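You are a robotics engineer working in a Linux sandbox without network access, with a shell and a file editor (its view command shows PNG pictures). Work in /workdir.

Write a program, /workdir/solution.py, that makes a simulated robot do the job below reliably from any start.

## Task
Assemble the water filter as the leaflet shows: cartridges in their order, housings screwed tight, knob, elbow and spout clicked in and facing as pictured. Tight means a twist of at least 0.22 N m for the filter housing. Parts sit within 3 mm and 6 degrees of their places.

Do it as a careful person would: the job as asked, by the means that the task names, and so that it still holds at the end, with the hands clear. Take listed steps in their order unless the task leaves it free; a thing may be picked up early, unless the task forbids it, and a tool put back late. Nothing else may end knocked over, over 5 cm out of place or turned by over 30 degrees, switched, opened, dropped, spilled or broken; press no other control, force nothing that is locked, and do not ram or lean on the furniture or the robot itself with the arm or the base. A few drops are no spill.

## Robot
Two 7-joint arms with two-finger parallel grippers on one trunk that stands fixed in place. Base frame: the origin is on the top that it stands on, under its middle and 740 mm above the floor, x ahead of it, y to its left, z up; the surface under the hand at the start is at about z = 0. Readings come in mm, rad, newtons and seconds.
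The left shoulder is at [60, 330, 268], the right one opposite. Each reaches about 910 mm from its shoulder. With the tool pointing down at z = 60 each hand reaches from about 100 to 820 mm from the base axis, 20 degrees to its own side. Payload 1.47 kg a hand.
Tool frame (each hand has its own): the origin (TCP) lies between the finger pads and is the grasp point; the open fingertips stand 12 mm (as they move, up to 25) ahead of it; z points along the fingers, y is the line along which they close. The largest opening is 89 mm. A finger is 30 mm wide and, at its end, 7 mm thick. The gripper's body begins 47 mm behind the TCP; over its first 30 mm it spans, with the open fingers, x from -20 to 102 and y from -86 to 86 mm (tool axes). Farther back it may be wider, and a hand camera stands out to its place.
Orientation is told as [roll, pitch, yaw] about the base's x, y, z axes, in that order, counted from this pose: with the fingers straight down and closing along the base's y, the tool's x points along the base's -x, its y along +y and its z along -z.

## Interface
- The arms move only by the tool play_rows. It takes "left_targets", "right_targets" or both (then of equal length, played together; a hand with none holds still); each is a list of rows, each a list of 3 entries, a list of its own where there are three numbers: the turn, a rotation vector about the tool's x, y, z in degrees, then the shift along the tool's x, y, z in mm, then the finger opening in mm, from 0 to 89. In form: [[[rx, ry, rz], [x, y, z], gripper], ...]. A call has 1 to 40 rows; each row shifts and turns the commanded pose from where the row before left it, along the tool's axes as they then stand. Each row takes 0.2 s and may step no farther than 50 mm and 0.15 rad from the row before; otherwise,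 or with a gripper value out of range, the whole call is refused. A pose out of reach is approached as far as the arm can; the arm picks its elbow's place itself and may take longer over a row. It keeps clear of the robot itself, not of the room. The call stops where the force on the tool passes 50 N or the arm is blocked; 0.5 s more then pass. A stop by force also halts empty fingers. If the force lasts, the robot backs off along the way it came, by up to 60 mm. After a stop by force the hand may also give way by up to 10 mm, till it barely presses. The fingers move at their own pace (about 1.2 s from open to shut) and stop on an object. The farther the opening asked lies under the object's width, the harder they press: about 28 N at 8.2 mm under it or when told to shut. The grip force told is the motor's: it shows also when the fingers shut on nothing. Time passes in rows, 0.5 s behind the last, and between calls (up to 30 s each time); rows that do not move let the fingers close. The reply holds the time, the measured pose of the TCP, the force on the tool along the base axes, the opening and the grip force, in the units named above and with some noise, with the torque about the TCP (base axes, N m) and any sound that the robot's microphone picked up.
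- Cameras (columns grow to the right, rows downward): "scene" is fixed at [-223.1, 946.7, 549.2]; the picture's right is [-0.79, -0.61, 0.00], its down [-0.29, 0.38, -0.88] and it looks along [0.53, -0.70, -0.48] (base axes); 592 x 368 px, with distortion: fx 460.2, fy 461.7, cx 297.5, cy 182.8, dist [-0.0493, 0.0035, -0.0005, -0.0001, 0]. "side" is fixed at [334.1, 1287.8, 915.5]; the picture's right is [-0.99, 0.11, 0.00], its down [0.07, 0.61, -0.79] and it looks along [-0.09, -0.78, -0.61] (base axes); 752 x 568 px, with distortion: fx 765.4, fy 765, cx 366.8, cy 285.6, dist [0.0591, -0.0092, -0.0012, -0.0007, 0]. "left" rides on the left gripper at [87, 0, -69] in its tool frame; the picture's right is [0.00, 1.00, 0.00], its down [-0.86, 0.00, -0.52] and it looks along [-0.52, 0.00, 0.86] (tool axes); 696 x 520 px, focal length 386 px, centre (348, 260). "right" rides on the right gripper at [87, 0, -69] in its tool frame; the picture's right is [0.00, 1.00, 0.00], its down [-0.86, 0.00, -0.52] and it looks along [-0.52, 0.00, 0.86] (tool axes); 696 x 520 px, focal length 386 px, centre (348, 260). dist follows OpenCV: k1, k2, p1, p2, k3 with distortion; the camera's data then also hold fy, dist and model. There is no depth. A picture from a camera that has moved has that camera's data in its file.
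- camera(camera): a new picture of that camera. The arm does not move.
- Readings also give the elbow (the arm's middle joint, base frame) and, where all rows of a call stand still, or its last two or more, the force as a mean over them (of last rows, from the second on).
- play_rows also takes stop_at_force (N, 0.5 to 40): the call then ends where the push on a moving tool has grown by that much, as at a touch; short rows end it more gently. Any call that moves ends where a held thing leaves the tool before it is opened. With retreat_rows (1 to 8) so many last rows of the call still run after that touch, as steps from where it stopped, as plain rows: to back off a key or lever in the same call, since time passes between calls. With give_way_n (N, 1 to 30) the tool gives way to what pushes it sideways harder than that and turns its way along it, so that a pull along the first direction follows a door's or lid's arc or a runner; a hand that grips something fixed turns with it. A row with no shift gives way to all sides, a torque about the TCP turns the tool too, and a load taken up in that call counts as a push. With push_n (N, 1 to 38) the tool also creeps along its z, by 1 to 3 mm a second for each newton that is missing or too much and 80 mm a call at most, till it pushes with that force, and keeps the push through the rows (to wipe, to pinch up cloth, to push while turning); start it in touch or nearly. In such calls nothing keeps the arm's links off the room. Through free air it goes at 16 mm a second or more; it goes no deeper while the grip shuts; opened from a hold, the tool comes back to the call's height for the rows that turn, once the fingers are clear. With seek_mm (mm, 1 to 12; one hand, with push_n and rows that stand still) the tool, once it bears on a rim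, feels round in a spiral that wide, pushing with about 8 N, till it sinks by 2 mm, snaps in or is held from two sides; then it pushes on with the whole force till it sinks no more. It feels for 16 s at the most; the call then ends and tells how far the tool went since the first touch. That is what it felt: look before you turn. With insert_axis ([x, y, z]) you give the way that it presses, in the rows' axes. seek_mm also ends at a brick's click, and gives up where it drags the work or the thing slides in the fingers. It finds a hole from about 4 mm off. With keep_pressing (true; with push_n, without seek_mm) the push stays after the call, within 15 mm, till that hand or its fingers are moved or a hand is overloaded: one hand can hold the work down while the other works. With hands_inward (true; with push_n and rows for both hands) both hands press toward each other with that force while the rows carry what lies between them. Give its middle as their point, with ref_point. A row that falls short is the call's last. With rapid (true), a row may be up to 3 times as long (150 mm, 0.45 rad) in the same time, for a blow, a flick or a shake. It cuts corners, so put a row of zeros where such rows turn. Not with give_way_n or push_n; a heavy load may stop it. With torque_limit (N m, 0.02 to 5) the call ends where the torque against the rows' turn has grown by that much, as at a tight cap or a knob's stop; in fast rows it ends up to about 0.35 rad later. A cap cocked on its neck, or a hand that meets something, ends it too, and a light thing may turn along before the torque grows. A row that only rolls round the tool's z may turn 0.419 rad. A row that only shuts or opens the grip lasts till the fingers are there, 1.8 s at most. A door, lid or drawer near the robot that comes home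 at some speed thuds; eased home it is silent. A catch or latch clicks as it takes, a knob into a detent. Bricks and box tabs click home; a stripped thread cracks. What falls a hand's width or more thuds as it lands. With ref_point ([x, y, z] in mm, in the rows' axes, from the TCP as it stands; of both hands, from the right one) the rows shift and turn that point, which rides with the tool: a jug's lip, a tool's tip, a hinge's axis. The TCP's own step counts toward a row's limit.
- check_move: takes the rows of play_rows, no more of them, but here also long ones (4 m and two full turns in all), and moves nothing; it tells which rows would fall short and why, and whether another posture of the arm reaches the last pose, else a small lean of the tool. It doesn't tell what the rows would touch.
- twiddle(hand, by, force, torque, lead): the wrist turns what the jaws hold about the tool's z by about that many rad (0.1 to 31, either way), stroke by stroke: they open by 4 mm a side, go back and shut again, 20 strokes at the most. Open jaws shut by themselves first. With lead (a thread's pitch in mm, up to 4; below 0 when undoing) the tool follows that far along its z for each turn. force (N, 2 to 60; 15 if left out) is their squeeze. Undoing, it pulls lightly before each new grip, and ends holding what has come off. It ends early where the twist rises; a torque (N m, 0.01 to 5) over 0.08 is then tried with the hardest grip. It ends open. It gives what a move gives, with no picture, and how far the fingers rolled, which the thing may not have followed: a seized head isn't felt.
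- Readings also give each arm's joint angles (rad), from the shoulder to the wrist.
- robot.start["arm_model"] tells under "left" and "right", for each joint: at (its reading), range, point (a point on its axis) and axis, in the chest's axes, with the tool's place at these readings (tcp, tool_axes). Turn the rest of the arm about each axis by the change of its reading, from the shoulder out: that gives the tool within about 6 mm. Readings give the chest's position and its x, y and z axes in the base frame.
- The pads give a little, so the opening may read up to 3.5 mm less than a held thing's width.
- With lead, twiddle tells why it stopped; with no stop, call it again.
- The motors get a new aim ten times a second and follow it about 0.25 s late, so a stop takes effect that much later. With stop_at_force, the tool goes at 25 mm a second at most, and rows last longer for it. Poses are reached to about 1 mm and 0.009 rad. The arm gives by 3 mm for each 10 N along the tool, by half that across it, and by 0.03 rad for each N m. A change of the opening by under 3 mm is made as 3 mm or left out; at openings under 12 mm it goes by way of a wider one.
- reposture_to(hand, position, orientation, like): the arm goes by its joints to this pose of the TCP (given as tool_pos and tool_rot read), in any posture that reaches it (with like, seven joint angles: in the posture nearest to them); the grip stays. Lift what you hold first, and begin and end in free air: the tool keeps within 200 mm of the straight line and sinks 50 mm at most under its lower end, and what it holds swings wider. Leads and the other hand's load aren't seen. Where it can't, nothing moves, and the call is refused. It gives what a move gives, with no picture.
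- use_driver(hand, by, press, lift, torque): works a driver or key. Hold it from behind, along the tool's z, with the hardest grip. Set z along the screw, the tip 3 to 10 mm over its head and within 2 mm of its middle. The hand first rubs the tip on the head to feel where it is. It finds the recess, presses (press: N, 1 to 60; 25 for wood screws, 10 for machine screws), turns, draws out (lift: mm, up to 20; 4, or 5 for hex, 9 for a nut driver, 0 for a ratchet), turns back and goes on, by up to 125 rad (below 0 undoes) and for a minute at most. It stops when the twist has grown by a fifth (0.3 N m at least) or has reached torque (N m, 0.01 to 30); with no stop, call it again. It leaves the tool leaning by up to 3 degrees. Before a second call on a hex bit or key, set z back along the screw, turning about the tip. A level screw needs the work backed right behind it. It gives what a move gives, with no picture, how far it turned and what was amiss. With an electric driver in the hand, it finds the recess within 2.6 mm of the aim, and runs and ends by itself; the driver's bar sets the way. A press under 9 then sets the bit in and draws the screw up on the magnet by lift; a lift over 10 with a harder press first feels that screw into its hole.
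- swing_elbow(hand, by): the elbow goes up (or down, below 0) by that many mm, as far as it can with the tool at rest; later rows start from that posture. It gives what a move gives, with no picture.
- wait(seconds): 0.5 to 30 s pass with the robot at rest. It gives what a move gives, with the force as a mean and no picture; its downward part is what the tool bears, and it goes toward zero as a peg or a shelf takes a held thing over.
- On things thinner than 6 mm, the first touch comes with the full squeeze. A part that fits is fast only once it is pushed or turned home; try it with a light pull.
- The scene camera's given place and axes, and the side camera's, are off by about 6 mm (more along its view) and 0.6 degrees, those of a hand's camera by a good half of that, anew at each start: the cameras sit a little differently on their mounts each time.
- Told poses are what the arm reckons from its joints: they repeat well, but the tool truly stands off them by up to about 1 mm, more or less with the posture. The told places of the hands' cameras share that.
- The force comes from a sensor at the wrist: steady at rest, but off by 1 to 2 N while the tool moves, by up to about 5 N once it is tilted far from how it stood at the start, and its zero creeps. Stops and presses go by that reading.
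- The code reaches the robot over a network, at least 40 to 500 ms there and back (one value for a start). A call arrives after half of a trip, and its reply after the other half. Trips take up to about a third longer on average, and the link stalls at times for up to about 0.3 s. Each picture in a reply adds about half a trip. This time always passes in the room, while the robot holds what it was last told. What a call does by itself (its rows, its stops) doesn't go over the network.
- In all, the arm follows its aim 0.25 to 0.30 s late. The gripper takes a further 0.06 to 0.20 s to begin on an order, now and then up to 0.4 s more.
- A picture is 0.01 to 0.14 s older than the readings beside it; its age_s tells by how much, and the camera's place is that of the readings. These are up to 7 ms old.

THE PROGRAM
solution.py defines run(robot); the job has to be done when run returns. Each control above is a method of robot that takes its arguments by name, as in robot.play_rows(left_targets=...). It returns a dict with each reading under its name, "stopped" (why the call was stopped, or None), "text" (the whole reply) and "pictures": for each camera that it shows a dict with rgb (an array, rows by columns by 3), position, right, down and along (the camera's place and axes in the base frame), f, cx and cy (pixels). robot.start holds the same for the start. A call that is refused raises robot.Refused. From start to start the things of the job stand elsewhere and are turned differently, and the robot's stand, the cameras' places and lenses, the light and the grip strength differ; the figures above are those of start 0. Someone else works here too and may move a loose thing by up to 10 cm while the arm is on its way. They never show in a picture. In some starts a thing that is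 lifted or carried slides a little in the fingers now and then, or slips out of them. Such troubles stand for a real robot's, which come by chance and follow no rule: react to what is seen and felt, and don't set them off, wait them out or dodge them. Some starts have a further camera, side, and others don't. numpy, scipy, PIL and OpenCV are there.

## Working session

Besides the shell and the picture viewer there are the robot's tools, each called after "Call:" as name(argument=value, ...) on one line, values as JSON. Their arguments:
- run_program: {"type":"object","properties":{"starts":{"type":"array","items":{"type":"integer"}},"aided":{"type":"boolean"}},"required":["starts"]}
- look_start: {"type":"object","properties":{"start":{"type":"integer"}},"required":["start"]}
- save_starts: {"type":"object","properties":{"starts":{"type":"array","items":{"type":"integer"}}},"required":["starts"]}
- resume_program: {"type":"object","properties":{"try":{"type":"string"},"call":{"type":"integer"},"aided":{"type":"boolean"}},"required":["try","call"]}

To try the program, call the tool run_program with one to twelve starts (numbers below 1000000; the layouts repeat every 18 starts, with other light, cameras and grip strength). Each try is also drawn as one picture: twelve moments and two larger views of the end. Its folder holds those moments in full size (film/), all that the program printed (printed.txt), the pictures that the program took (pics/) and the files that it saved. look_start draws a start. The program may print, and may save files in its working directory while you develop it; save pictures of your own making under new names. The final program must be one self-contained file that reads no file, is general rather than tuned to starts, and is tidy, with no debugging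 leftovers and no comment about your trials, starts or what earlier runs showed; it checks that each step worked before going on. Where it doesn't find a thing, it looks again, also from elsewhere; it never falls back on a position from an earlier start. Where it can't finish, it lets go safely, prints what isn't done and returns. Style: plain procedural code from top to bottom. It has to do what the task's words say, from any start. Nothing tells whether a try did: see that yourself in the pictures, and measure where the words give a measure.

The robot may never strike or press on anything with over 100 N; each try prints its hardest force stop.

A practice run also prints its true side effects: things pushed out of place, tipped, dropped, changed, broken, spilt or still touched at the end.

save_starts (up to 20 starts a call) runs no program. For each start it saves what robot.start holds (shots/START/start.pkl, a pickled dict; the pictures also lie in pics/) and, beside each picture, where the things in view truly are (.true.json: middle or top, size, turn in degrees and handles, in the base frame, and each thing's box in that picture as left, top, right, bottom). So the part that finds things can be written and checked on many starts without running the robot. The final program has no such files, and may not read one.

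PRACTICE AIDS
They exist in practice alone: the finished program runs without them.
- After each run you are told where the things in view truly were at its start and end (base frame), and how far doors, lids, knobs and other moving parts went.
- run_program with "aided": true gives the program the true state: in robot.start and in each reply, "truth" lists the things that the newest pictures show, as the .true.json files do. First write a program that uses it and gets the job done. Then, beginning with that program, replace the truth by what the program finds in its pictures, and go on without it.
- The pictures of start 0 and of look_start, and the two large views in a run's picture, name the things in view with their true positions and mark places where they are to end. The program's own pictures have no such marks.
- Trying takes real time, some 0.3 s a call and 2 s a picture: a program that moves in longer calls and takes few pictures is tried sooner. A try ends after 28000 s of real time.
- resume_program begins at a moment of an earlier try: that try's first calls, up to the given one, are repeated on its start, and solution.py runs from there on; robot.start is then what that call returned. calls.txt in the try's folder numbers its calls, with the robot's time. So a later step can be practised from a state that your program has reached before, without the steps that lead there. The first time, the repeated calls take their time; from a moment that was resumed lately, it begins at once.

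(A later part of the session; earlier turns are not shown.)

Call:
run_program(starts=[140,141,143,145,146,148,154], aided=true)

```text
start 140: the program ran to its end; ended at 1025 s after 539 calls; force stops 0; side effects: none; picture: runs/040_start140/film.png
truly, at the start (base frame, mm): filter base middle [295.0, -5.0, 29.0], turned -90.0 degrees; sealing ring middle [259.0, 283.0, 13.0], turned 92.0 degrees; sediment cartridge middle [406.0, 137.0, 43.0], turned -138.0 degrees; cartridge cap middle [359.0, 437.0, 6.0], turned -75.0 degrees; sealing ring middle [341.0, 285.0, 13.0], turned 92.0 degrees; carbon cartridge middle [155.0, -37.0, 43.0], turned 38.0 degrees; cartridge cap middle [439.0, 77.0, 6.0], turned 100.0 degrees; sealing ring middle [424.0, 288.0, 13.0], turned 92.0 degrees; mineral cartridge middle [98.0, 29.0, 43.0], turned -138.0 degrees; cartridge cap middle [431.0, 196.0, 6.0], turned 86.0 degrees; drip cup middle [475.0, -183.0, 10.0], turned 137.0 degrees; filter housing middle [243.0, -238.0, 26.0], turned 10.0 degrees; filter housing middle [463.0, -62.0, 26.0], turned 98.0 degrees; filter housing middle [380.0, -232.0, 26.0], turned 66.0 degrees; filter spout middle [351.0, -353.0, 88.0], turned -91.0 degrees; inlet elbow middle [512.0, -275.0, 8.0], turned -24.0 degrees
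truly, at the end (base frame, mm): filter base middle [295.0, -5.0, 29.0], turned -90.0 degrees; sealing ring middle [259.0, 283.0, 13.0], turned 92.0 degrees; sediment cartridge middle [406.0, 137.0, 43.0], turned -138.0 degrees; cartridge cap middle [359.0, 437.0, 6.0], turned -75.0 degrees; sealing ring middle [341.0, 285.0, 13.0], turned 92.0 degrees; carbon cartridge middle [155.0, -37.0, 43.0], turned 38.0 degrees; cartridge cap middle [439.0, 77.0, 6.0], turned 100.0 degrees; sealing ring middle [424.0, 288.0, 13.0], turned 92.0 degrees; mineral cartridge middle [98.0, 29.0, 43.0], turned -138.0 degrees; cartridge cap middle [431.0, 196.0, 6.0], turned 86.0 degrees; drip cup middle [553.0, -315.0, 10.0], turned 167.0 degrees; filter housing middle [112.0, 164.0, 26.0], turned -89.0 degrees; filter housing middle [463.0, -62.0, 26.0], turned 98.0 degrees; filter housing middle [95.0, -158.0, 26.0], turned -60.0 degrees; filter spout middle [317.0, -322.0, 20.0], turned 83.0 degrees; inlet elbow middle [265.0, 156.0, 54.0], turned -90.0 degrees

start 141: the program ran to its end; ended at 789 s after 447 calls; force stops 0; side effects: none; picture: runs/040_start141/film.png
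truly, at the start (base frame, mm): filter base middle [287.0, 335.0, 29.0], turned -92.0 degrees; sealing ring middle [262.0, 654.0, 13.0], turned 85.0 degrees; sediment cartridge middle [140.0, 626.0, 43.0], turned 71.0 degrees; cartridge cap middle [116.0, 510.0, 6.0], turned -78.0 degrees; sealing ring middle [345.0, 646.0, 13.0], turned 85.0 degrees; carbon cartridge middle [444.0, 562.0, 43.0], turned -29.0 degrees; cartridge cap middle [321.0, 734.0, 6.0], turned 135.0 degrees; sealing ring middle [427.0, 639.0, 13.0], turned 85.0 degrees; mineral cartridge middle [143.0, 407.0, 43.0], turned -22.0 degrees; cartridge cap middle [454.0, 189.0, 6.0], turned -119.0 degrees; drip cup middle [402.0, 419.0, 10.0], turned 67.0 degrees; filter housing middle [446.0, 303.0, 26.0], turned 104.0 degrees; filter housing middle [46.0, 144.0, 26.0], turned -180.0 degrees; filter housing middle [548.0, 50.0, 26.0], turned 166.0 degrees; filter spout middle [394.0, 86.0, 88.0], turned -79.0 degrees; inlet elbow middle [548.0, -25.0, 8.0], turned -161.0 degrees
truly, at the end (base frame, mm): filter base middle [287.0, 335.0, 29.0], turned -92.0 degrees; sealing ring middle [262.0, 654.0, 13.0], turned 85.0 degrees; sediment cartridge middle [140.0, 626.0, 43.0], turned 71.0 degrees; cartridge cap middle [116.0, 510.0, 6.0], turned -78.0 degrees; sealing ring middle [345.0, 646.0, 13.0], turned 85.0 degrees; carbon cartridge middle [444.0, 562.0, 43.0], turned -29.0 degrees; cartridge cap middle [321.0, 734.0, 6.0], turned 135.0 degrees; sealing ring middle [427.0, 639.0, 13.0], turned 85.0 degrees; mineral cartridge middle [143.0, 407.0, 43.0], turned -22.0 degrees; cartridge cap middle [454.0, 189.0, 6.0], turned -119.0 degrees; drip cup middle [402.0, 419.0, 10.0], turned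 67.0 degrees; filter housing middle [446.0, 303.0, 26.0], turned 104.0 degrees; filter housing middle [46.0, 144.0, 26.0], turned -180.0 degrees; filter housing middle [180.0, 65.0, 25.0], turned -106.0 degrees; filter spout middle [290.0, 197.0, 112.0], turned -91.0 degrees; inlet elbow middle [262.0, 497.0, 54.0], turned -91.0 degrees

start 143: the program ran to its end; ended at 1239 s after 639 calls; force stops 0; side effects: none; picture: runs/040_start143/film.png
truly, at the start (base frame, mm): filter base middle [295.0, 145.0, 29.0], turned -90.0 degrees; sealing ring middle [203.0, 513.0, 13.0], turned 83.0 degrees; sediment cartridge middle [261.0, 427.0, 43.0], turned -119.0 degrees; cartridge cap middle [414.0, 346.0, 6.0], turned 149.0 degrees; sealing ring middle [285.0, 503.0, 13.0], turned 83.0 degrees; carbon cartridge middle [408.0, 11.0, 43.0], turned -60.0 degrees; cartridge cap middle [452.0, 227.0, 6.0], turned -39.0 degrees; sealing ring middle [368.0, 492.0, 13.0], turned 83.0 degrees; mineral cartridge middle [482.0, 359.0, 43.0], turned -89.0 degrees; cartridge cap middle [434.0, 99.0, 6.0], turned -166.0 degrees; drip cup middle [425.0, -84.0, 10.0], turned -3.0 degrees; filter housing middle [308.0, -101.0, 26.0], turned -123.0 degrees; filter housing middle [98.0, -183.0, 26.0], turned -47.0 degrees; filter housing middle [112.0, 92.0, 26.0], turned 84.0 degrees; filter spout middle [399.0, -199.0, 88.0], turned -97.0 degrees; inlet elbow middle [482.0, 34.0, 8.0], turned -129.0 degrees
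truly, at the end (base frame, mm): filter base middle [295.0, 145.0, 29.0], turned -90.0 degrees; sealing ring middle [203.0, 513.0, 13.0], turned 83.0 degrees; sediment cartridge middle [261.0, 427.0, 43.0], turned -119.0 degrees; cartridge cap middle [414.0, 346.0, 6.0], turned 149.0 degrees; sealing ring middle [285.0, 503.0, 13.0], turned 83.0 degrees; carbon cartridge middle [553.0, -166.0, 43.0], turned -135.0 degrees; cartridge cap middle [452.0, 227.0, 6.0], turned -39.0 degrees; sealing ring middle [368.0, 492.0, 13.0], turned 83.0 degrees; mineral cartridge middle [482.0, 359.0, 43.0], turned -89.0 degrees; cartridge cap middle [454.0, 136.0, 6.0], turned -152.0 degrees; drip cup middle [473.0, -105.0, 10.0], turned 71.0 degrees; filter housing middle [170.0, -103.0, 26.0], turned 150.0 degrees; filter housing middle [98.0, -183.0, 26.0], turned -47.0 degrees; filter housing middle [112.0, 92.0, 26.0], turned 84.0 degrees; filter spout middle [269.0, -7.0, 25.0], turned -74.0 degrees; inlet elbow middle [265.0, 306.0, 54.0], turned -92.0 degrees

start 145: the program ran to its end; ended at 767 s after 386 calls; force stops 0; side effects: none; picture: runs/040_start145/film.png
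truly, at the start (base frame, mm): filter base middle [302.0, 159.0, 29.0], turned -91.0 degrees; sealing ring middle [232.0, 531.0, 13.0], turned 87.0 degrees; sediment cartridge middle [414.0, 609.0, 43.0], turned -152.0 degrees; cartridge cap middle [275.0, 447.0, 6.0], turned 5.0 degrees; sealing ring middle [315.0, 527.0, 13.0], turned 87.0 degrees; carbon cartridge middle [109.0, 579.0, 43.0], turned 180.0 degrees; cartridge cap middle [418.0, 293.0, 6.0], turned 28.0 degrees; sealing ring middle [398.0, 523.0, 13.0], turned 87.0 degrees; mineral cartridge middle [510.0, 577.0, 43.0], turned 22.0 degrees; cartridge cap middle [440.0, 198.0, 6.0], turned 170.0 degrees; drip cup middle [451.0, 0.0, 10.0], turned -112.0 degrees; filter housing middle [147.0, 150.0, 26.0], turned -138.0 degrees; filter housing middle [182.0, -125.0, 26.0], turned 166.0 degrees; filter housing middle [460.0, 112.0, 26.0], turned -2.0 degrees; filter spout middle [379.0, -109.0, 88.0], turned -81.0 degrees; inlet elbow middle [149.0, 8.0, 8.0], turned 21.0 degrees
truly, at the end (base frame, mm): filter base middle [302.0, 159.0, 29.0], turned -91.0 degrees; sealing ring middle [232.0, 531.0, 13.0], turned 87.0 degrees; sediment cartridge middle [414.0, 609.0, 43.0], turned -152.0 degrees; cartridge cap middle [275.0, 447.0, 6.0], turned 5.0 degrees; sealing ring middle [315.0, 527.0, 13.0], turned 87.0 degrees; carbon cartridge middle [109.0, 579.0, 43.0], turned 180.0 degrees; cartridge cap middle [418.0, 293.0, 6.0], turned 28.0 degrees; sealing ring middle [398.0, 523.0, 13.0], turned 87.0 degrees; mineral cartridge middle [510.0, 577.0, 43.0], turned 22.0 degrees; cartridge cap middle [440.0, 198.0, 6.0], turned 170.0 degrees; drip cup middle [496.0, -112.0, 10.0], turned -136.0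 degrees; filter housing middle [147.0, 150.0, 26.0], turned -138.0 degrees; filter housing middle [182.0, -125.0, 26.0], turned 166.0 degrees; filter housing middle [460.0, 112.0, 26.0], turned -2.0 degrees; filter spout middle [330.0, -82.0, 17.0], turned 148.0 degrees; inlet elbow middle [274.0, 321.0, 54.0], turned -90.0 degrees

start 146: the program ran to its end; ended at 615 s after 364 calls; force stops 0; side effects: none; picture: runs/040_start146/film.png
truly, at the start (base frame, mm): filter base middle [298.0, 52.0, 29.0], turned -92.0 degrees; sealing ring middle [360.0, 333.0, 13.0], turned 99.0 degrees; sediment cartridge middle [213.0, 412.0, 43.0], turned 33.0 degrees; cartridge cap middle [427.0, 102.0, 6.0], turned 121.0 degrees; sealing ring middle [442.0, 346.0, 13.0], turned 99.0 degrees; carbon cartridge middle [493.0, 119.0, 43.0], turned -7.0 degrees; cartridge cap middle [134.0, 240.0, 6.0], turned 120.0 degrees; sealing ring middle [524.0, 359.0, 13.0], turned 99.0 degrees; mineral cartridge middle [499.0, 426.0, 43.0], turned 30.0 degrees; cartridge cap middle [450.0, -26.0, 6.0], turned 116.0 degrees; drip cup middle [415.0, -118.0, 10.0], turned 170.0 degrees; filter housing middle [119.0, -67.0, 26.0], turned 140.0 degrees; filter housing middle [150.0, -220.0, 26.0], turned 78.0 degrees; filter housing middle [480.0, -217.0, 26.0], turned -165.0 degrees; filter spout middle [373.0, -277.0, 88.0], turned -90.0 degrees; inlet elbow middle [389.0, -336.0, 8.0], turned 152.0 degrees
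truly, at the end (base frame, mm): filter base middle [298.0, 52.0, 29.0], turned -92.0 degrees; sealing ring middle [360.0, 333.0, 13.0], turned 99.0 degrees; sediment cartridge middle [213.0, 412.0, 43.0], turned 33.0 degrees; cartridge cap middle [427.0, 102.0, 6.0], turned 121.0 degrees; sealing ring middle [442.0, 346.0, 13.0], turned 99.0 degrees; carbon cartridge middle [493.0, 119.0, 43.0], turned -7.0 degrees; cartridge cap middle [134.0, 240.0, 6.0], turned 120.0 degrees; sealing ring middle [524.0, 359.0, 13.0], turned 99.0 degrees; mineral cartridge middle [499.0, 426.0, 43.0], turned 30.0 degrees; cartridge cap middle [450.0, -26.0, 6.0], turned 116.0 degrees; drip cup middle [415.0, -118.0, 10.0], turned 170.0 degrees; filter housing middle [119.0, -67.0, 26.0], turned 140.0 degrees; filter housing middle [150.0, -220.0, 26.0], turned 78.0 degrees; filter housing middle [480.0, -217.0, 26.0], turned -165.0 degrees; filter spout middle [300.0, -87.0, 112.0], turned -91.0 degrees; inlet elbow middle [272.0, 213.0, 54.0], turned -92.0 degrees

start 148: the program ran to its end; ended at 1314 s after 681 calls; force stops 0; side effects: none; picture: runs/040_start148/film.png
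truly, at the start (base frame, mm): filter base middle [271.0, -71.0, 29.0], turned -93.0 degrees; sealing ring middle [210.0, 187.0, 13.0], turned 93.0 degrees; sediment cartridge middle [497.0, 265.0, 43.0], turned -51.0 degrees; cartridge cap middle [385.0, 281.0, 6.0], turned 173.0 degrees; sealing ring middle [292.0, 192.0, 13.0], turned 93.0 degrees; carbon cartridge middle [146.0, 44.0, 43.0], turned 162.0 degrees; cartridge cap middle [463.0, 168.0, 6.0], turned -142.0 degrees; sealing ring middle [375.0, 197.0, 13.0], turned 93.0 degrees; mineral cartridge middle [127.0, 134.0, 43.0], turned -131.0 degrees; cartridge cap middle [261.0, -333.0, 6.0], turned -40.0 degrees; drip cup middle [137.0, -77.0, 10.0], turned -127.0 degrees; filter housing middle [40.0, -209.0, 26.0], turned 34.0 degrees; filter housing middle [424.0, -93.0, 26.0], turned -24.0 degrees; filter housing middle [349.0, -350.0, 26.0], turned 91.0 degrees; filter spout middle [288.0, -452.0, 88.0], turned -94.0 degrees; inlet elbow middle [421.0, -244.0, 8.0], turned -36.0 degrees
truly, at the end (base frame, mm): filter base middle [271.0, -71.0, 29.0], turned -93.0 degrees; sealing ring middle [210.0, 187.0, 13.0], turned 93.0 degrees; sediment cartridge middle [497.0, 265.0, 43.0], turned -51.0 degrees; cartridge cap middle [385.0, 281.0, 6.0], turned 173.0 degrees; sealing ring middle [292.0, 192.0, 13.0], turned 93.0 degrees; carbon cartridge middle [146.0, 44.0, 43.0], turned 162.0 degrees; cartridge cap middle [463.0, 168.0, 6.0], turned -142.0 degrees; sealing ring middle [375.0, 197.0, 13.0], turned 93.0 degrees; mineral cartridge middle [127.0, 134.0, 43.0], turned -131.0 degrees; cartridge cap middle [261.0, -333.0, 6.0], turned -40.0 degrees; drip cup middle [137.0, -77.0, 10.0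], turned -127.0 degrees; filter housing middle [40.0, -209.0, 26.0], turned 34.0 degrees; filter housing middle [424.0, -93.0, 26.0], turned -24.0 degrees; filter housing middle [349.0, -350.0, 26.0], turned 91.0 degrees; filter spout middle [244.0, -488.0, 23.0], turned -62.0 degrees; inlet elbow middle [250.0, 91.0, 54.0], turned -93.0 degrees

start 154: the program ran to its end; ended at 867 s after 432 calls; force stops 0; side effects: none; picture: runs/040_start154/film.png
truly, at the start (base frame, mm): filter base middle [312.0, 169.0, 29.0], turned -92.0 degrees; sealing ring middle [281.0, 432.0, 13.0], turned 74.0 degrees; sediment cartridge middle [533.0, 526.0, 43.0], turned -157.0 degrees; cartridge cap middle [458.0, 226.0, 6.0], turned -105.0 degrees; sealing ring middle [361.0, 410.0, 13.0], turned 74.0 degrees; carbon cartridge middle [159.0, 344.0, 43.0], turned -61.0 degrees; cartridge cap middle [116.0, 167.0, 6.0], turned 21.0 degrees; sealing ring middle [441.0, 387.0, 13.0], turned 74.0 degrees; mineral cartridge middle [190.0, 412.0, 43.0], turned 135.0 degrees; cartridge cap middle [151.0, 51.0, 6.0], turned 0.0 degrees; drip cup middle [483.0, -120.0, 10.0], turned 12.0 degrees; filter housing middle [431.0, 86.0, 26.0], turned 76.0 degrees; filter housing middle [572.0, -178.0, 26.0], turned -108.0 degrees; filter housing middle [147.0, -134.0, 26.0], turned 20.0 degrees; filter spout middle [373.0, -177.0, 88.0], turned -90.0 degrees; inlet elbow middle [152.0, 44.0, 19.0], turned -162.0 degrees
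truly, at the end (base frame, mm): filter base middle [312.0, 169.0, 29.0], turned -92.0 degrees; sealing ring middle [281.0, 432.0, 13.0], turned 74.0 degrees; sediment cartridge middle [533.0, 526.0, 43.0], turned -157.0 degrees; cartridge cap middle [458.0, 226.0, 6.0], turned -105.0 degrees; sealing ring middle [361.0, 410.0, 13.0], turned 74.0 degrees; carbon cartridge middle [159.0, 344.0, 43.0], turned -61.0 degrees; cartridge cap middle [116.0, 167.0, 6.0], turned 21.0 degrees; sealing ring middle [441.0, 387.0, 13.0], turned 74.0 degrees; mineral cartridge middle [190.0, 412.0, 43.0], turned 135.0 degrees; cartridge cap middle [150.0, 51.0, 6.0], turned 0.0 degrees; drip cup middle [483.0, -120.0, 10.0], turned 12.0 degrees; filter housing middle [408.0, 558.0, 26.0], turned -165.0 degrees; filter housing middle [572.0, -178.0, 26.0], turned -108.0 degrees; filter housing middle [147.0, -134.0, 26.0], turned 20.0 degrees; filter spout middle [308.0, -206.0, 11.0], turned 112.0 degrees; inlet elbow middle [287.0, 331.0, 54.0], turned -92.0 degrees
```

```bash
cd /workdir; cat tools/tr.sh; for s in 140 143; do echo "=== $s"; awk '/MOVE spout/{f=1} f' runs/040_start$s/printed.txt | grep -v '^ *$' | cut -c1-170 | head -75; done
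```

```text
#!/bin/sh
# tr.sh run-prefix: trouble lines of each run, with the last call number
for d in /workdir/runs/$1*; do echo "== $(basename $d)"; grep -v '^ *$' $d/printed.txt | awk '{ if ($1 ~ /^#[0-9]+$/) n=$1; else printf "%s %s | ", n, substr($0,1,'${W:-70}') } END {print ""}'; done
=== 140
#168 t269 == MOVE spout right seat 0.73 lean 0>0 [350.6 -352.9 87.5] -> [331.2 -143.8 35.2]
#172 t274 look_again spout 1 0.81 [0.3 0.4 -0.0] 0.20
#176 t283 grip spout 9.90 [-0.4 0.5 0.3]
#182 t292 DROP spout
the spout slipped out of the right hand
#195 t307 seated? elbow 4 0.64 [0.1 0.7 -0.6] 0.99 0.71
#195 t307 seated? knob 4 0.43 [0.0 0.1 0.1] 0.15 0.01
#195 t307 seated? spout 4 0.28 [47.5 23.5 -0.2] 0.23 -127.82
#216 t339 spotted spout 0.53 [319.7 -324.7 10.3] 0.18 [566.9 -509.2 7.3] 0.11 [321.5 -446.8 43.3] 0.10 [590.3 -453.2 77.9]
#228 t369 look_again spout 4 0.49 [0.5 -0.4 0.0] 0.43
#228 t369 look_again spout 4 0.50 [0.0 -0.0 -0.0] 0.06
#228 t369 == MOVE spout right socket 17.33 lean 1>90 [320.2 -325.1 10.3] -> [330.5 -144.0 34.9]
#231 t406 look_again spout 1 0.52 [0.4 0.8 0.0] 0.60
#235 t416 grip spout 9.90 [0.4 -0.4 0.1]
#241 t429 in hand spout 0.29 0.40 [-0.3 -0.1 0.6] [0.2 4.7 -0.7]
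#241 t429 aim spout [0.0 0.0 0.0] [-0.4 0.4 0.7]
#244 t434 in hand spout 0.32 0.39 [0.1 -0.2 -3.9] [0.1 0.1 0.1]
#244 t434 aim spout [0.0 0.0 0.0] [-0.6 0.2 4.6]
#250 t442   felt 0 [0.0 0.0 0.0] [-0.5 0.3 10.8]
#251 t445   pushed [-0.3 0.2 10.7] False
#253 t447   felt 1 [-0.3 1.2 0.0] [0.0 1.3 11.0]
#254 t450   pushed [0.1 1.5 11.0] False
#258 t455   felt 2 [-0.3 -0.7 0.0] [-0.3 -0.4 10.9]
#259 t458   pushed [-0.2 -0.3 10.8] False
#263 t463   felt 3 [-1.1 0.7 0.0] [-0.9 1.0 11.0]
#264 t466   pushed [-0.8 1.2 11.0] False
#268 t471   felt 4 [0.5 0.7 0.0] [0.5 0.9 10.9]
#269 t474   pushed [0.7 1.1 10.8] False
#271 t476   felt 5 [-1.1 -0.3 0.0] [-1.5 -0.5 10.7]
#272 t479   pushed [-1.3 -0.4 10.7] False
#276 t484   felt 6 [0.5 -0.2 0.0] [1.5 0.2 10.8]
#277 t487   pushed [1.3 -0.5 10.7] False
#281 t491   felt 7 [-1.1 1.6 0.0] [-1.5 2.0 10.9]
#282 t494   pushed [-1.4 2.2 10.9] False
#286 t499   felt 8 [0.5 1.7 0.0] [0.3 1.7 11.1]
#287 t502   pushed [0.4 1.8 11.0] False
#291 t507   felt 9 [-1.1 -1.2 0.0] [-0.2 -1.4 10.6]
#292 t510   pushed [-0.1 -1.3 10.5] False
#296 t514   felt 10 [0.5 -1.2 0.0] [0.8 -0.8 10.7]
#297 t517   pushed [0.9 -0.7 10.6] False
#301 t522   felt 11 [-0.3 2.1 0.0] [-0.9 2.2 10.8]
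#302 t525   pushed [-0.8 2.3 10.8] False
#304 t528   felt 12 [-0.3 -1.7 0.0] [-0.3 -1.9 10.8]
#305 t531   pushed [-0.2 -1.8 10.8] False
#309 t535   felt 13 [-1.9 0.2 0.0] [-1.6 0.5 10.8]
#310 t538   pushed [-1.5 0.7 10.7] False
#314 t543   felt 14 [1.3 0.2 0.0] [2.0 0.1 10.9]
#315 t546   pushed [2.0 0.2 10.9] False
#319 t551   felt 15 [-1.9 1.1 0.0] [-1.7 0.9 10.8]
#320 t554   pushed [-1.6 1.1 10.8] False
#324 t559   felt 16 [1.3 1.2 0.0] [1.6 1.7 10.8]
#325 t562   pushed [1.7 1.9 10.7] False
#329 t567   felt 17 [-1.9 -0.8 0.0] [-2.3 -1.2 10.8]
#330 t570   pushed [-2.2 -1.1 10.7] False
#334 t574   felt 18 [1.3 -0.7 0.0] [1.2 -0.3 10.6]
#335 t578   pushed [1.3 -0.2 10.5] False
#337 t580   felt 19 [-1.1 2.6 0.0] [-1.2 2.6 10.9]
#338 t583   pushed [-1.1 2.7 10.9] False
#340 t585   felt 20 [0.5 2.6 0.0] [0.2 2.3 11.0]
#341 t588   pushed [0.3 2.6 11.0] False
#345 t593   felt 21 [-1.1 -2.2 0.0] [-1.0 -2.1 10.8]
#346 t596   pushed [-0.9 -1.9 10.8] False
#348 t599   felt 22 [0.5 -2.1 0.0] [0.0 -2.5 10.6]
#349 t602   pushed [0.1 -2.4 10.5] False
#353 t607   felt 23 [-0.3 3.1 0.0] [0.1 3.2 10.7]
#354 t610   pushed [0.2 3.4 10.6] False
#358 t614   felt 24 [-0.3 -2.6 0.0] [0.2 -2.5 10.5]
#359 t618   pushed [0.3 -2.4 10.5] False
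#363 t622   felt 25 [-1.9 2.1 0.0] [-2.1 1.9 10.6]
#364 t625   pushed [-1.9 2.5 10.6] False
#368 t630   felt 26 [1.3 2.1 0.0] [1.9 1.7 10.9]
#369 t633   pushed [1.9 1.9 10.8] False
#373 t638   felt 27 [-1.9 -1.7 0.0] [-2.0 -1.6 10.6]
#374 t641   pushed [-1.7 -1.5 10.5] False
#377 t645   felt 28 [1.3 -1.7 0.0] [1.2 -1.2 10.6]
=== 143
#209 t393 == MOVE spout right seat 2.82 lean 2>0 [397.1 -198.1 88.9] -> [330.5 6.7 35.1]
#212 t400 look_again spout 1 0.90 [0.8 0.4 -0.0] 0.25
#216 t410 grip spout 10.00 [0.5 -0.3 0.9]
#222 t419 DROP spout
the spout slipped out of the right hand
#238 t446 seated? elbow 4 0.80 [0.4 0.2 -0.1] 0.55 -1.31
#238 t446 seated? knob 4 0.61 [0.1 0.0 0.2] 0.24 0.00
#238 t446 seated? spout 4 0.21 [47.4 23.4 -1.4] 0.49 -127.83
#264 t488 spotted spout 0.75 [325.6 -220.3 20.3] 0.20 [538.7 -401.9 76.2] 0.20 [575.8 -354.0 10.3] 0.20 [548.0 90.0 -11.3]
#280 t527 look_again spout 4 0.72 [0.1 0.3 -0.1] 0.14
#280 t527 look_again spout 4 0.72 [-0.0 0.0 0.0] 0.01
#325 t596 look_again spout 4 0.72 [-0.1 -0.1 -0.1] 0.12
#325 t596 look_again spout 4 0.72 [-0.0 -0.0 -0.0] 0.02
#325 t596 == MOVE black cartridge right table 0.90 lean 15>15 [407.6 11.6 43.2] -> [552.4 -164.7 -0.5]
#328 t608 look_again black cartridge 1 0.99 [-0.4 0.6 0.1] 0.25
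#332 t618 grip black cartridge 32.00 [0.7 -0.2 0.4]
#337 t626 in hand black cartridge 0.86 0.86 [-0.2 -0.2 -0.4] [-0.2 -0.4 -0.0]
#340 t635 put down black cartridge [-0.4 0.5 0.4]
#344 t641 == MOVE housing right table 3.55 lean 0>0 [307.6 -100.7 26.1] -> [147.4 -148.0 26.3]
#347 t655 look_again housing 1 0.76 [-0.7 0.6 -0.1] 0.47
#351 t664 grip housing 50.80 [0.7 0.3 -1.1]
#355 t673 in hand housing 0.80 0.80 [-0.7 -0.1 -0.2] [0.0 0.6 -0.3]
#358 t682 put down housing [-0.1 -0.4 0.0]
#362 t688 == MOVE cup left table 1.61 lean 15>15 [425.1 -83.5 10.9] -> [472.4 -104.7 -0.3]
#368 t706 look_again cup 1 0.86 [-0.1 -0.1 -0.0] 0.34
#372 t716 grip cup 44.40 [0.1 0.3 0.3]
#376 t722 in hand cup 0.88 0.88 [-0.4 -0.7 -0.3] [-0.1 0.0 0.0]
#379 t732 put down cup [0.1 -0.4 1.1]
#383 t738 == MOVE cap right table 1.47 lean 0>0 [433.9 98.8 4.9] -> [452.4 135.3 0.1]
#391 t757 look_again cap 1 0.93 [-0.6 0.5 -0.0] 0.10
#395 t767 grip cap 39.20 [0.0 0.3 0.6]
#399 t773 in hand cap 0.92 0.92 [0.2 0.1 0.1] [-0.1 -0.2 0.0]
#402 t783 put down cap [1.0 0.7 -0.0]
no hand can get at the spout
no hand can get at the spout
#410 t807 == MOVE spout left socket 21.56 lean 19>90 [325.6 -220.1 20.2] -> [330.8 7.3 35.2]
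#417 t819 look_again spout 1 0.69 [-0.6 -0.4 0.6] 2.60
#421 t829 grip spout 10.00 [0.1 0.2 -0.2]
#426 t837 in hand spout 0.72 0.72 [-0.4 0.0 -0.0] [0.0 -0.1 0.7]
#426 t837 aim spout [0.0 0.0 -0.0] [0.3 0.1 -0.2]
#429 t842 in hand spout 0.59 0.61 [0.2 0.0 -1.7] [-0.0 0.4 -0.0]
#429 t842 aim spout [0.1 0.3 -0.0] [0.4 0.3 1.6]
#435 t850   felt 0 [0.0 0.0 0.0] [0.3 0.1 13.5]
#436 t853   pushed [0.1 0.5 13.1] False
#440 t860   felt 1 [0.4 1.4 0.0] [1.0 1.4 2.5]
#458 t886 look_again spout 4 0.67 [-0.1 1.0 0.3] 0.30
#458 t886 look_again spout 4 0.70 [-1.2 -0.2 0.2] 0.14
#458 t886 == MOVE spout left seat 2.18 lean 0>0 [301.1 0.7 113.1] -> [330.9 7.6 35.2]
#461 t903 look_again spout 1 0.85 [-0.6 -1.4 -0.0] 0.07
#465 t913 grip spout 10.00 [0.4 0.0 -0.1]
#469 t918 in hand spout 0.66 0.75 [0.0 -0.0 -8.0] [-0.4 0.0 -0.0]
#469 t918 aim spout [-0.4 -0.1 0.0] [0.1 0.1 7.9]
#472 t923 in hand spout 0.67 0.67 [0.0 0.2 0.0] [-0.2 -0.2 -0.1]
#472 t923 aim spout [-0.4 -0.1 0.0] [-0.0 0.2 7.9]
#478 t932   felt 0 [0.0 0.0 0.0] [-0.2 -0.7 11.4]
#479 t935   pushed [-0.2 -1.1 11.4] False
#483 t941   felt 1 [0.8 -1.1 0.0] [1.3 -0.6 11.6]
#484 t944   pushed [1.7 -1.7 11.5] False
#488 t950   felt 2 [-1.1 -1.1 0.0] [-1.0 -1.3 11.0]
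#489 t953   pushed [-1.0 -1.8 10.9] False
#493 t958   felt 3 [0.3 -0.3 0.0] [0.5 -0.4 11.0]
#494 t962   pushed [0.8 -0.6 10.9] False
#498 t967   felt 4 [0.3 -1.9 0.0] [-0.1 -1.7 10.7]
#499 t970   pushed [0.1 -2.9 10.8] False
#502 t975   felt 5 [1.1 -2.9 0.0] [1.7 -3.1 11.0]
#503 t978   pushed [2.4 -4.2 11.0] False
#506 t983   felt 6 [-0.8 -2.9 0.0] [-0.8 -3.3 10.2]
#507 t986   pushed [-0.5 -3.9 10.2] False
#511 t991   felt 7 [0.6 -2.1 0.0] [0.4 -2.8 9.9]
#512 t994   pushed [0.4 -3.2 9.9] False
#516 t1000   felt 8 [1.4 -3.2 0.0] [0.6 -3.1 10.2]
#517 t1003   pushed [1.1 -3.6 10.3] False
#521 t1009   felt 9 [-0.5 -3.2 0.0] [-0.5 -3.3 10.2]
#522 t1012   pushed [-0.5 -5.1 10.1] False
#526 t1018   felt 10 [0.9 -2.4 0.0] [0.7 -3.1 10.3]
```

```bash
cd /workdir; f(){ awk '/MOVE spout/{f=1} f' runs/040_start$1/printed.txt | grep -v '^ *$' | grep -v 'pushed\|felt [1-9]\|seated? \(elbow\|knob\)\| aim \|cartridge\|housing\| cup\| cap' | cut -c1-150; }; echo == 140; f 140 | tail -n +16; echo == 143; f 143 | tail -n +28; for s in 145 148 154; do echo "=== $s"; f $s | tail -n +5; done
```

```text
== 140
the spout does not go in
#396 t681 in hand spout 0.33 0.38 [-0.1 -0.0 -2.0] [-0.1 -0.1 -0.1]
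#399 t692 put down spout [-0.0 0.9 -6.2]
#428 t729 look_again spout 4 0.39 [0.2 0.2 0.2] 0.98
#428 t729 look_again spout 4 0.41 [-0.3 0.1 0.1] 0.53
#471 t816 look_again spout 4 0.36 [-0.3 -0.3 -0.3] 0.56
#471 t816 look_again spout 4 0.42 [-1.5 -0.0 -0.2] 0.27
no hand can get at the spout
no hand can get at the spout
no hand can get at the spout
no hand can get at the spout
no hand can get at the spout
Not in place: spout
#535 t1025 END
== 143
#532 t1030   press 14 [0.5 -1.8 -0.1] [-2.1 1.0 13.1] False
#533 t1032   press 17 [1.1 -2.9 0.0] [-2.4 1.3 16.3] False
#534 t1033   press 20 [1.4 -3.0 -0.1] [-2.1 0.9 18.8] False
#535 t1035   press 24 [1.7 -4.0 -0.5] [-3.0 0.8 23.6] False
#538 t1041   pull False
the spout does not come fast
#556 t1068 look_again spout 4 0.21 [0.6 0.8 -0.1] 0.16
#556 t1068 look_again spout 4 0.62 [0.0 -0.0 -0.0] 0.05
#556 t1068 == MOVE spout left socket 9.88 lean 31>60 [266.1 -1.9 40.2] -> [330.5 7.4 35.2]
#559 t1091 look_again spout 1 0.69 [0.3 0.5 -0.0] 0.39
the fingers met something on their way to the spout
#578 t1121 look_again spout 4 0.65 [-0.4 -0.1 0.2] 0.54
#578 t1121 look_again spout 4 0.65 [0.0 -0.0 0.1] 0.25
#578 t1121 == MOVE spout left socket 14.67 lean 46>45 [266.1 -1.5 40.5] -> [330.5 7.4 35.2]
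#585 t1134 look_again spout 1 0.66 [0.1 0.1 0.1] 0.50
#589 t1144 grip spout 10.00 [0.5 0.0 0.1]
#595 t1154 in hand spout 0.28 0.34 [-0.3 -0.0 -12.0] [-0.0 0.0 0.1]
it does not show how the spout sits in the hand
#602 t1167 in hand spout 0.35 0.62 [0.0 -0.1 -1.8] [0.4 -0.1 0.0]
#605 t1177 put down spout [-0.0 -0.5 -1.8]
#625 t1211 look_again spout 4 0.63 [-0.7 -0.0 0.7] 0.60
#625 t1211 look_again spout 4 0.62 [0.1 0.0 0.2] 0.10
#625 t1211 == MOVE spout left socket 13.18 lean 31>60 [265.7 -2.0 39.7] -> [330.5 7.4 35.2]
#630 t1222 look_again spout 1 0.69 [0.2 0.1 -0.6] 2.36
the fingers met something on their way to the spout
Not in place: spout
#638 t1239 END
=== 145
the spout slipped out of the left hand
#212 t348 seated? spout 4 0.30 [58.4 5.3 0.1] 0.20 -168.43
#234 t378 spotted spout 0.24 [513.2 -300.3 8.8] 0.23 [464.7 -309.5 193.0] 0.20 [571.8 -301.8 8.9] 0.20 [576.0 23.6 10.4]
#272 t441 spotted spout 0.35 [90.9 375.2 109.4] 0.21 [91.7 -270.8 77.4] 0.20 [572.2 -554.9 58.9] 0.18 [567.2 743.2 42.8]
#285 t483 look_again spout 4 0.25 [0.3 -1.1 -0.0] 0.17
#285 t483 look_again spout 4 0.37 [0.3 -0.6 0.0] 0.13
#285 t483 == MOVE spout left socket 13.50 lean 35>90 [-2.0 124.0 103.6] -> [336.8 21.1 35.2]
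#288 t508 look_again spout 1 0.21 [0.4 0.0 -1.3] 1.80
the spout has moved
#310 t552 look_again spout 4 0.15 [-0.4 -0.4 0.0] 1.13
#310 t552 look_again spout 4 0.48 [-46.8 33.3 4.2] 1.78
#323 t604 look_again spout 3 0.43 [0.9 -45.8 -2.5] 1.52
#323 t604 look_again spout 3 0.40 [-0.2 0.0 -0.4] 0.20
no hand can get at the spout
no hand can get at the spout
no hand can get at the spout
no hand can get at the spout
no hand can get at the spout
Not in place: spout
#350 t767 END
=== 148
the spout slipped out of the right hand
#188 t303 seated? spout 4 0.18 [48.6 20.5 -0.1] 0.17 -128.09
#210 t336 spotted spout 0.25 [204.0 -633.8 14.2] 0.19 [276.9 -652.0 42.9] 0.17 [518.2 -596.9 9.8]
#249 t397 spotted spout 0.25 [121.9 325.9 77.4] 0.39 [39.7 419.1 9.5] 0.11 [501.6 460.2 8.9] 0.11 [276.5 -659.0 41.0]
#272 t458 look_again spout 4 0.21 [2.0 -1.4 0.1] 0.88
#272 t458 look_again spout 4 0.49 [0.0 0.0 -0.0] 0.03
#272 t458 == MOVE spout left socket 9.07 lean 44>45 [167.0 547.5 109.2] -> [300.0 -209.8 35.1]
#276 t485 look_again spout 1 0.09 [0.7 -1.1 -0.0] 0.09
the spout has moved
#289 t507 look_again spout 4 0.08 [1.4 0.3 0.1] 0.22
the spout is not where it was
#304 t543 seated? spout 4 0.21 [54.5 14.8 0.7] 0.17 -143.12
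#326 t582 spotted spout 0.19 [520.1 -597.3 8.7] 0.12 [277.7 -657.6 42.0] 0.09 [519.8 -665.4 21.3] 0.08 [546.1 -557.8 76.0]
#365 t644 spotted spout 0.53 [472.3 -858.3 47.5] 0.20 [45.3 536.7 20.3] 0.44 [43.1 419.9 19.9] 0.15 [491.2 539.0 76.3]
#368 t671 look_again spout 1 0.48 [0.5 0.9 -0.2] 1.33
#368 t671 look_again spout 1 0.47 [0.1 0.4 -0.3] 0.67
#389 t723 look_again spout 2 0.31 [-0.0 2.1 -0.3] 0.47
the spout is not where it was
#404 t747 seated? spout 4 0.20 [30.8 -31.2 -0.3] 0.67 97.04
#428 t788 spotted spout 0.21 [210.2 -641.4 12.8] 0.14 [516.8 -604.4 9.2] 0.33 [416.2 -641.7 139.7] 0.06 [468.9 -225.6 10.7]
#467 t851 spotted spout 0.45 [40.0 420.6 9.7] 0.17 [46.1 480.3 10.3] 0.15 [516.6 -788.9 10.9] 0.15 [275.1 -655.0 41.8]
#487 t910 look_again spout 4 0.22 [1.1 -0.0 -0.1] 0.51
the spout is not where it was
#504 t947 seated? spout 4 0.21 [55.8 10.6 -0.1] 0.79 -152.33
#525 t981 spotted spout 0.23 [199.4 -610.9 14.7] 0.16 [525.7 -604.3 12.2] 0.12 [279.0 -663.0 41.2] 0.11 [199.6 -657.5 28.9]
#564 t1046 spotted spout 0.40 [103.6 358.9 77.6] 0.26 [478.0 -845.6 58.6] 0.15 [44.9 535.5 21.5] 0.14 [462.9 503.3 9.4]
#584 t1097 look_again spout 4 0.27 [-0.8 1.5 0.0] 0.19
the spout is not where it was
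#600 t1139 seated? spout 4 0.16 [42.6 -27.9 0.1] 0.31 119.03
#624 t1179 spotted spout 0.21 [518.2 -607.3 7.8] 0.09 [479.5 -644.7 87.7] 0.09 [275.0 -650.5 43.5] 0.34 [543.6 -551.3 76.7]
#666 t1249 spotted spout 0.31 [456.6 579.6 8.1] 0.54 [423.0 452.8 77.8] 0.27 [53.8 419.8 9.8] 0.17 [44.1 535.5 20.8]
#680 t1294 look_again spout 4 0.23 [28.4 19.8 1.1] 0.22
the spout is not where it was
Not in place: spout
#681 t1314 END
=== 154
the spout slipped out of the left hand
#254 t479 seated? spout 4 0.17 [44.8 24.3 0.6] 0.49 -120.13
#278 t522 spotted spout 0.59 [308.4 -208.4 16.3] 0.19 [603.8 -391.2 79.3] 0.17 [541.1 -393.4 109.7] 0.15 [322.3 -296.2 40.4]
#293 t560 look_again spout 4 0.67 [-0.6 0.9 -1.2] 0.76
#293 t560 look_again spout 4 0.68 [-0.1 -0.0 -0.3] 0.14
#333 t626 look_again spout 4 0.68 [0.3 0.2 -1.0] 0.42
#333 t626 look_again spout 4 0.68 [-0.0 0.0 -0.3] 0.08
#333 t626 == MOVE spout right table 15.25 lean 20>15 [308.1 -207.4 13.6] -> [257.7 1.0 10.0]
#336 t644 look_again spout 1 0.67 [-1.0 -0.1 -0.1] 0.47
there is no room round the spout
#338 t648 == MOVE spout right table 23.85 lean 64>60 [307.1 -207.5 13.4] -> [348.4 -110.4 10.0]
#341 t656 look_again spout 1 0.73 [0.6 -0.4 0.2] 0.17
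#345 t667 grip spout 19.60 [-0.4 0.6 0.8]
the fingers did not close on the spout
#362 t694 look_again spout 4 0.60 [-0.7 -0.1 -1.6] 2.76
#362 t694 look_again spout 4 0.66 [0.1 1.1 -0.7] 1.21
no hand can get at the spout
#385 t761 == MOVE spout right table 30.23 lean 61>60 [307.1 -206.9 11.4] -> [386.6 -53.2 10.0]
#390 t779 look_again spout 1 0.59 [0.2 -0.4 -0.1] 0.07
#394 t789 grip spout 19.90 [0.4 0.4 -0.6]
the fingers did not close on the spout
#418 t831 look_again spout 4 0.67 [0.2 0.0 -0.1] 0.67
#418 t831 look_again spout 4 0.65 [-0.0 -0.1 -0.0] 0.27
#418 t831 == MOVE spout right table 36.31 lean 60>60 [307.5 -207.3 11.2] -> [421.4 -98.3 10.0]
#422 t844 look_again spout 1 0.63 [-0.5 0.2 0.0] 0.21
#426 t854 grip spout 19.20 [-0.3 0.2 0.1]
the fingers did not close on the spout
Not in place: spout
#432 t867 END
```

```bash
cd /workdir; cat tools/pics.py; ls runs/040_start145 | head -20; ls runs/040_start145/pics | head -5; grep -n "camera" runs/040_start145/calls.txt | awk '{print $1,$2}' | tr '\n' ' ' | cut -c1-900
```

```text
# pics.py run call,call,... [cols] [scale]
import sys,glob,cv2,numpy as np,os
d='/workdir/runs/'+sys.argv[1]; fs={int(os.path.basename(f).split('_')[0]):f for f in glob.glob(d+'/pics/*.png')}
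import pickle
L=pickle.load(open(d+'/log.pkl','rb')); files=[fs[k] for k in sorted(fs)][-len(L['views']):]
calls=[v['call'] for v in L['views']]
ims=[]
for c in map(int,sys.argv[2].split(',')):
    k=max(i for i,x in enumerate(calls) if x<=c); im=cv2.imread(files[k]); im=(255*(im/255.)**0.75).astype(np.uint8)
    cv2.putText(im,str(calls[k]),(5,25),0,0.9,(0,255,255),2); ims.append(im)
cols=int(sys.argv[3]) if len(sys.argv)>3 else 3; sc=float(sys.argv[4]) if len(sys.argv)>4 else 0.65
ims+=[ims[0]*0]*(-len(ims)%cols)
S=np.vstack([np.hstack(ims[i:i+cols]) for i in range(0,len(ims),cols)])
cv2.imwrite('/workdir/view/a.png',cv2.resize(S,None,fx=sc,fy=sc,interpolation=cv2.INTER_AREA))
calls.txt
film
film.png
log.pkl
pics
printed.txt
solution.py
state_122.pkl
state_148.pkl
state_186.pkl
state_285.pkl
state_323.pkl
state_79.pkl
000_left.json
000_left.png
000_right.json
000_right.png
000_scene.json
5:5 7.2 9:9 14.0 12:12 17.3 15:15 21.1 18:18 23.4 21:21 26.7 24:24 29.8 27:27 33.6 30:30 37.5 33:33 40.1 36:36 43.4 39:39 48.0 44:44 56.5 48:48 64.6 51:51 67.2 55:55 72.8 59:59 77.9 62:62 82.5 65:65 85.5 69:69 91.0 72:72 93.8 76:76 99.4 79:79 102.0 84:84 134.1 93:93 150.3 96:96 154.7 122:122 198.5 125:125 203.0 136:136 223.3 139:139 227.7 151:151 245.4 159:159 259.2 162:162 263.6 186:186 305.9 189:189 310.2 203:203 334.7 206:206 339.5 209:209 345.1 212:212 347.9 215:215 357.9 218:218 360.2 221:221 362.5 224:224 364.9 227:227 370.1 230:230 374.4 234:234 378.6 237:237 400.4 240:240 404.2 243:243 408.3 246:246 411.6 249:249 414.2 252:252 418.9 255:255 422.9 258:258 425.1 261:261 427.9 265:265 433.3 268:268 436.6 272:272 440.9 276:276 472.6 279:279 475.4 282:282 479.1 285:285 483.5 288:288 508.1 295:295 526.3 300:300 533.3 305:305 545.2 310:310 552.4 316:316 592.3 320:320 598.7 323:323 604.4
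```

```bash
cd /workdir; cat tools/t50.py; cat tools/st.py; cat dev/rec.py; ls tools
```

```text
# t50.py state kind x y rest(U/I/R) [yaw]: plan to the end from a state with one part put elsewhere
src=open('/workdir/tools/t31.py').read(); exec(src[:src.index('for s in map')])
sys.argv.append('-v')
def trial(state,kind,x,y,rest,yaw=0):
    loadstate(state); world['in doubt']=False
    p=[p for p in loose_parts() if p['kind']==kind][0]
    turn={'U':UPRIGHT,'I':INVERTED,'R':ROLLED,'A':spin(X,90),'B':spin(X,-90)}[rest]
    p['pose']=resting_at(kind,turn,np.array([x,y]))[int(yaw)//15]
    if room_gap(centre_of(p)[None],np.array([bounds(SHAPES[kind])[1][1]]),p)<0 or overlaps(kind,p['pose'],world['fixed']+other_solids(p)): return None
    keep=STEPS[:]; k=[i for i,s in enumerate(STEPS) if any(kk==kind for kk,_ in s)][0]
    STEPS[:]=[[(kk,s) for kk,s in STEPS[k] if kk==kind and all(q['seat'] is not s for q in world['parts'])]]
    OUT.clear(); t=time.time()
    import io,contextlib
    with contextlib.redirect_stdout(io.StringIO()): assemble()
    ok=p['seat'] is not None; STEPS[:]=keep
    print(kind,rest,x,y,yaw,'OK' if ok else 'FAIL','%.0fs'%(time.time()-t),' | '.join(OUT),flush=True)
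    if not ok: pickle.dump({'world':{k:v for k,v in world.items() if k!='templates'},'bot':bot},open('/tmp/stuck0.pkl','wb'))
    return ok
if sys.argv[1]!='lib':
    trial(sys.argv[1],sys.argv[2],float(sys.argv[3]),float(sys.argv[4]),sys.argv[5],float(sys.argv[6]) if sys.argv[6]!='-v' else 0)
exec(open('/workdir/tools/ds.py').read())
def note(*a): print(*a)
def loadstate(f):
    S=pickle.load(open(f,'rb')); fresh(); world.update(S['world']); bot.update(S['bot'])
    for p in world['parts']:
        for step in STEPS:
            for k,seat in step:
                if p['seat'] is not None and k==p['kind'] and np.allclose(p['seat'],seat): p['seat']=seat
    world.setdefault('rack',[]); world["takes"]={}; world["daring"]=0
    for p in world["parts"]: p["missed"]=[]; p.setdefault("mistaken",[]); p.setdefault("doubtful",False); p.setdefault("remedies",0)


# ================================================================ dev only
import pickle, time, sys
np.set_printoptions(precision=1, suppress=True, linewidth=200)
LOG = {"views": [], "truth": []}
_snap = snap
class Spy:
    def __init__(s, r): s.r = r; s.n = 0; s.start = r.start; s.Refused = r.Refused; s.truth = r.start.get("truth", [])
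    def __getattr__(s, k):
        f = getattr(s.r, k)
        def g(**kw):
            try: out = f(**kw)
            except s.r.Refused as e:
                if k != 'reposture_to': print('  REFUSED', k, str(e)[:200])
                raise
            s.n += 1
            if k == 'camera': s.truth = out.get("truth", [])
            return out
        return g
def snap(hand):
    v = _snap(hand)
    v["call"] = bot["robot"].n
    LOG["views"].append({**{k: x for k, x in v.items() if k != "rgb"}, "truth": bot["robot"].truth, "tag": LOG.get("tag")})
    pickle.dump(LOG, open("log.pkl", "wb"))
    return v
arm.py
arm2.py
build.sh
col.py
col2.py
common.py
crop.py
dev.sh
ds.py
ed.py
final.sh
fitbase.py
fv.py
gam.py
geo.py
gt.py
hm.py
last.sh
leaf.py
lg.sh
lint.py
log.sh
pics.py
pl.sh
rect.py
sheet.py
st.py
stat.py
t1.py
t10.py
t11.py
t12.py
t13.py
t14.py
t2.py
t20.py
t21.py
t22.py
t23.py
t24.py
t25.py
t26.py
t27.py
t28.py
t29.py
t3.py
t30.py
t31.py
t32.py
t4.py
t40.py
t41.py
t42.py
t43.py
t44.py
t45.py
t46.py
t47.py
t48.py
t5.py
t50.py
t51.py
t52.py
t53.py
t54.py
t6.py
t7.py
t8.py
t9.py
tr.sh
tt.py
```

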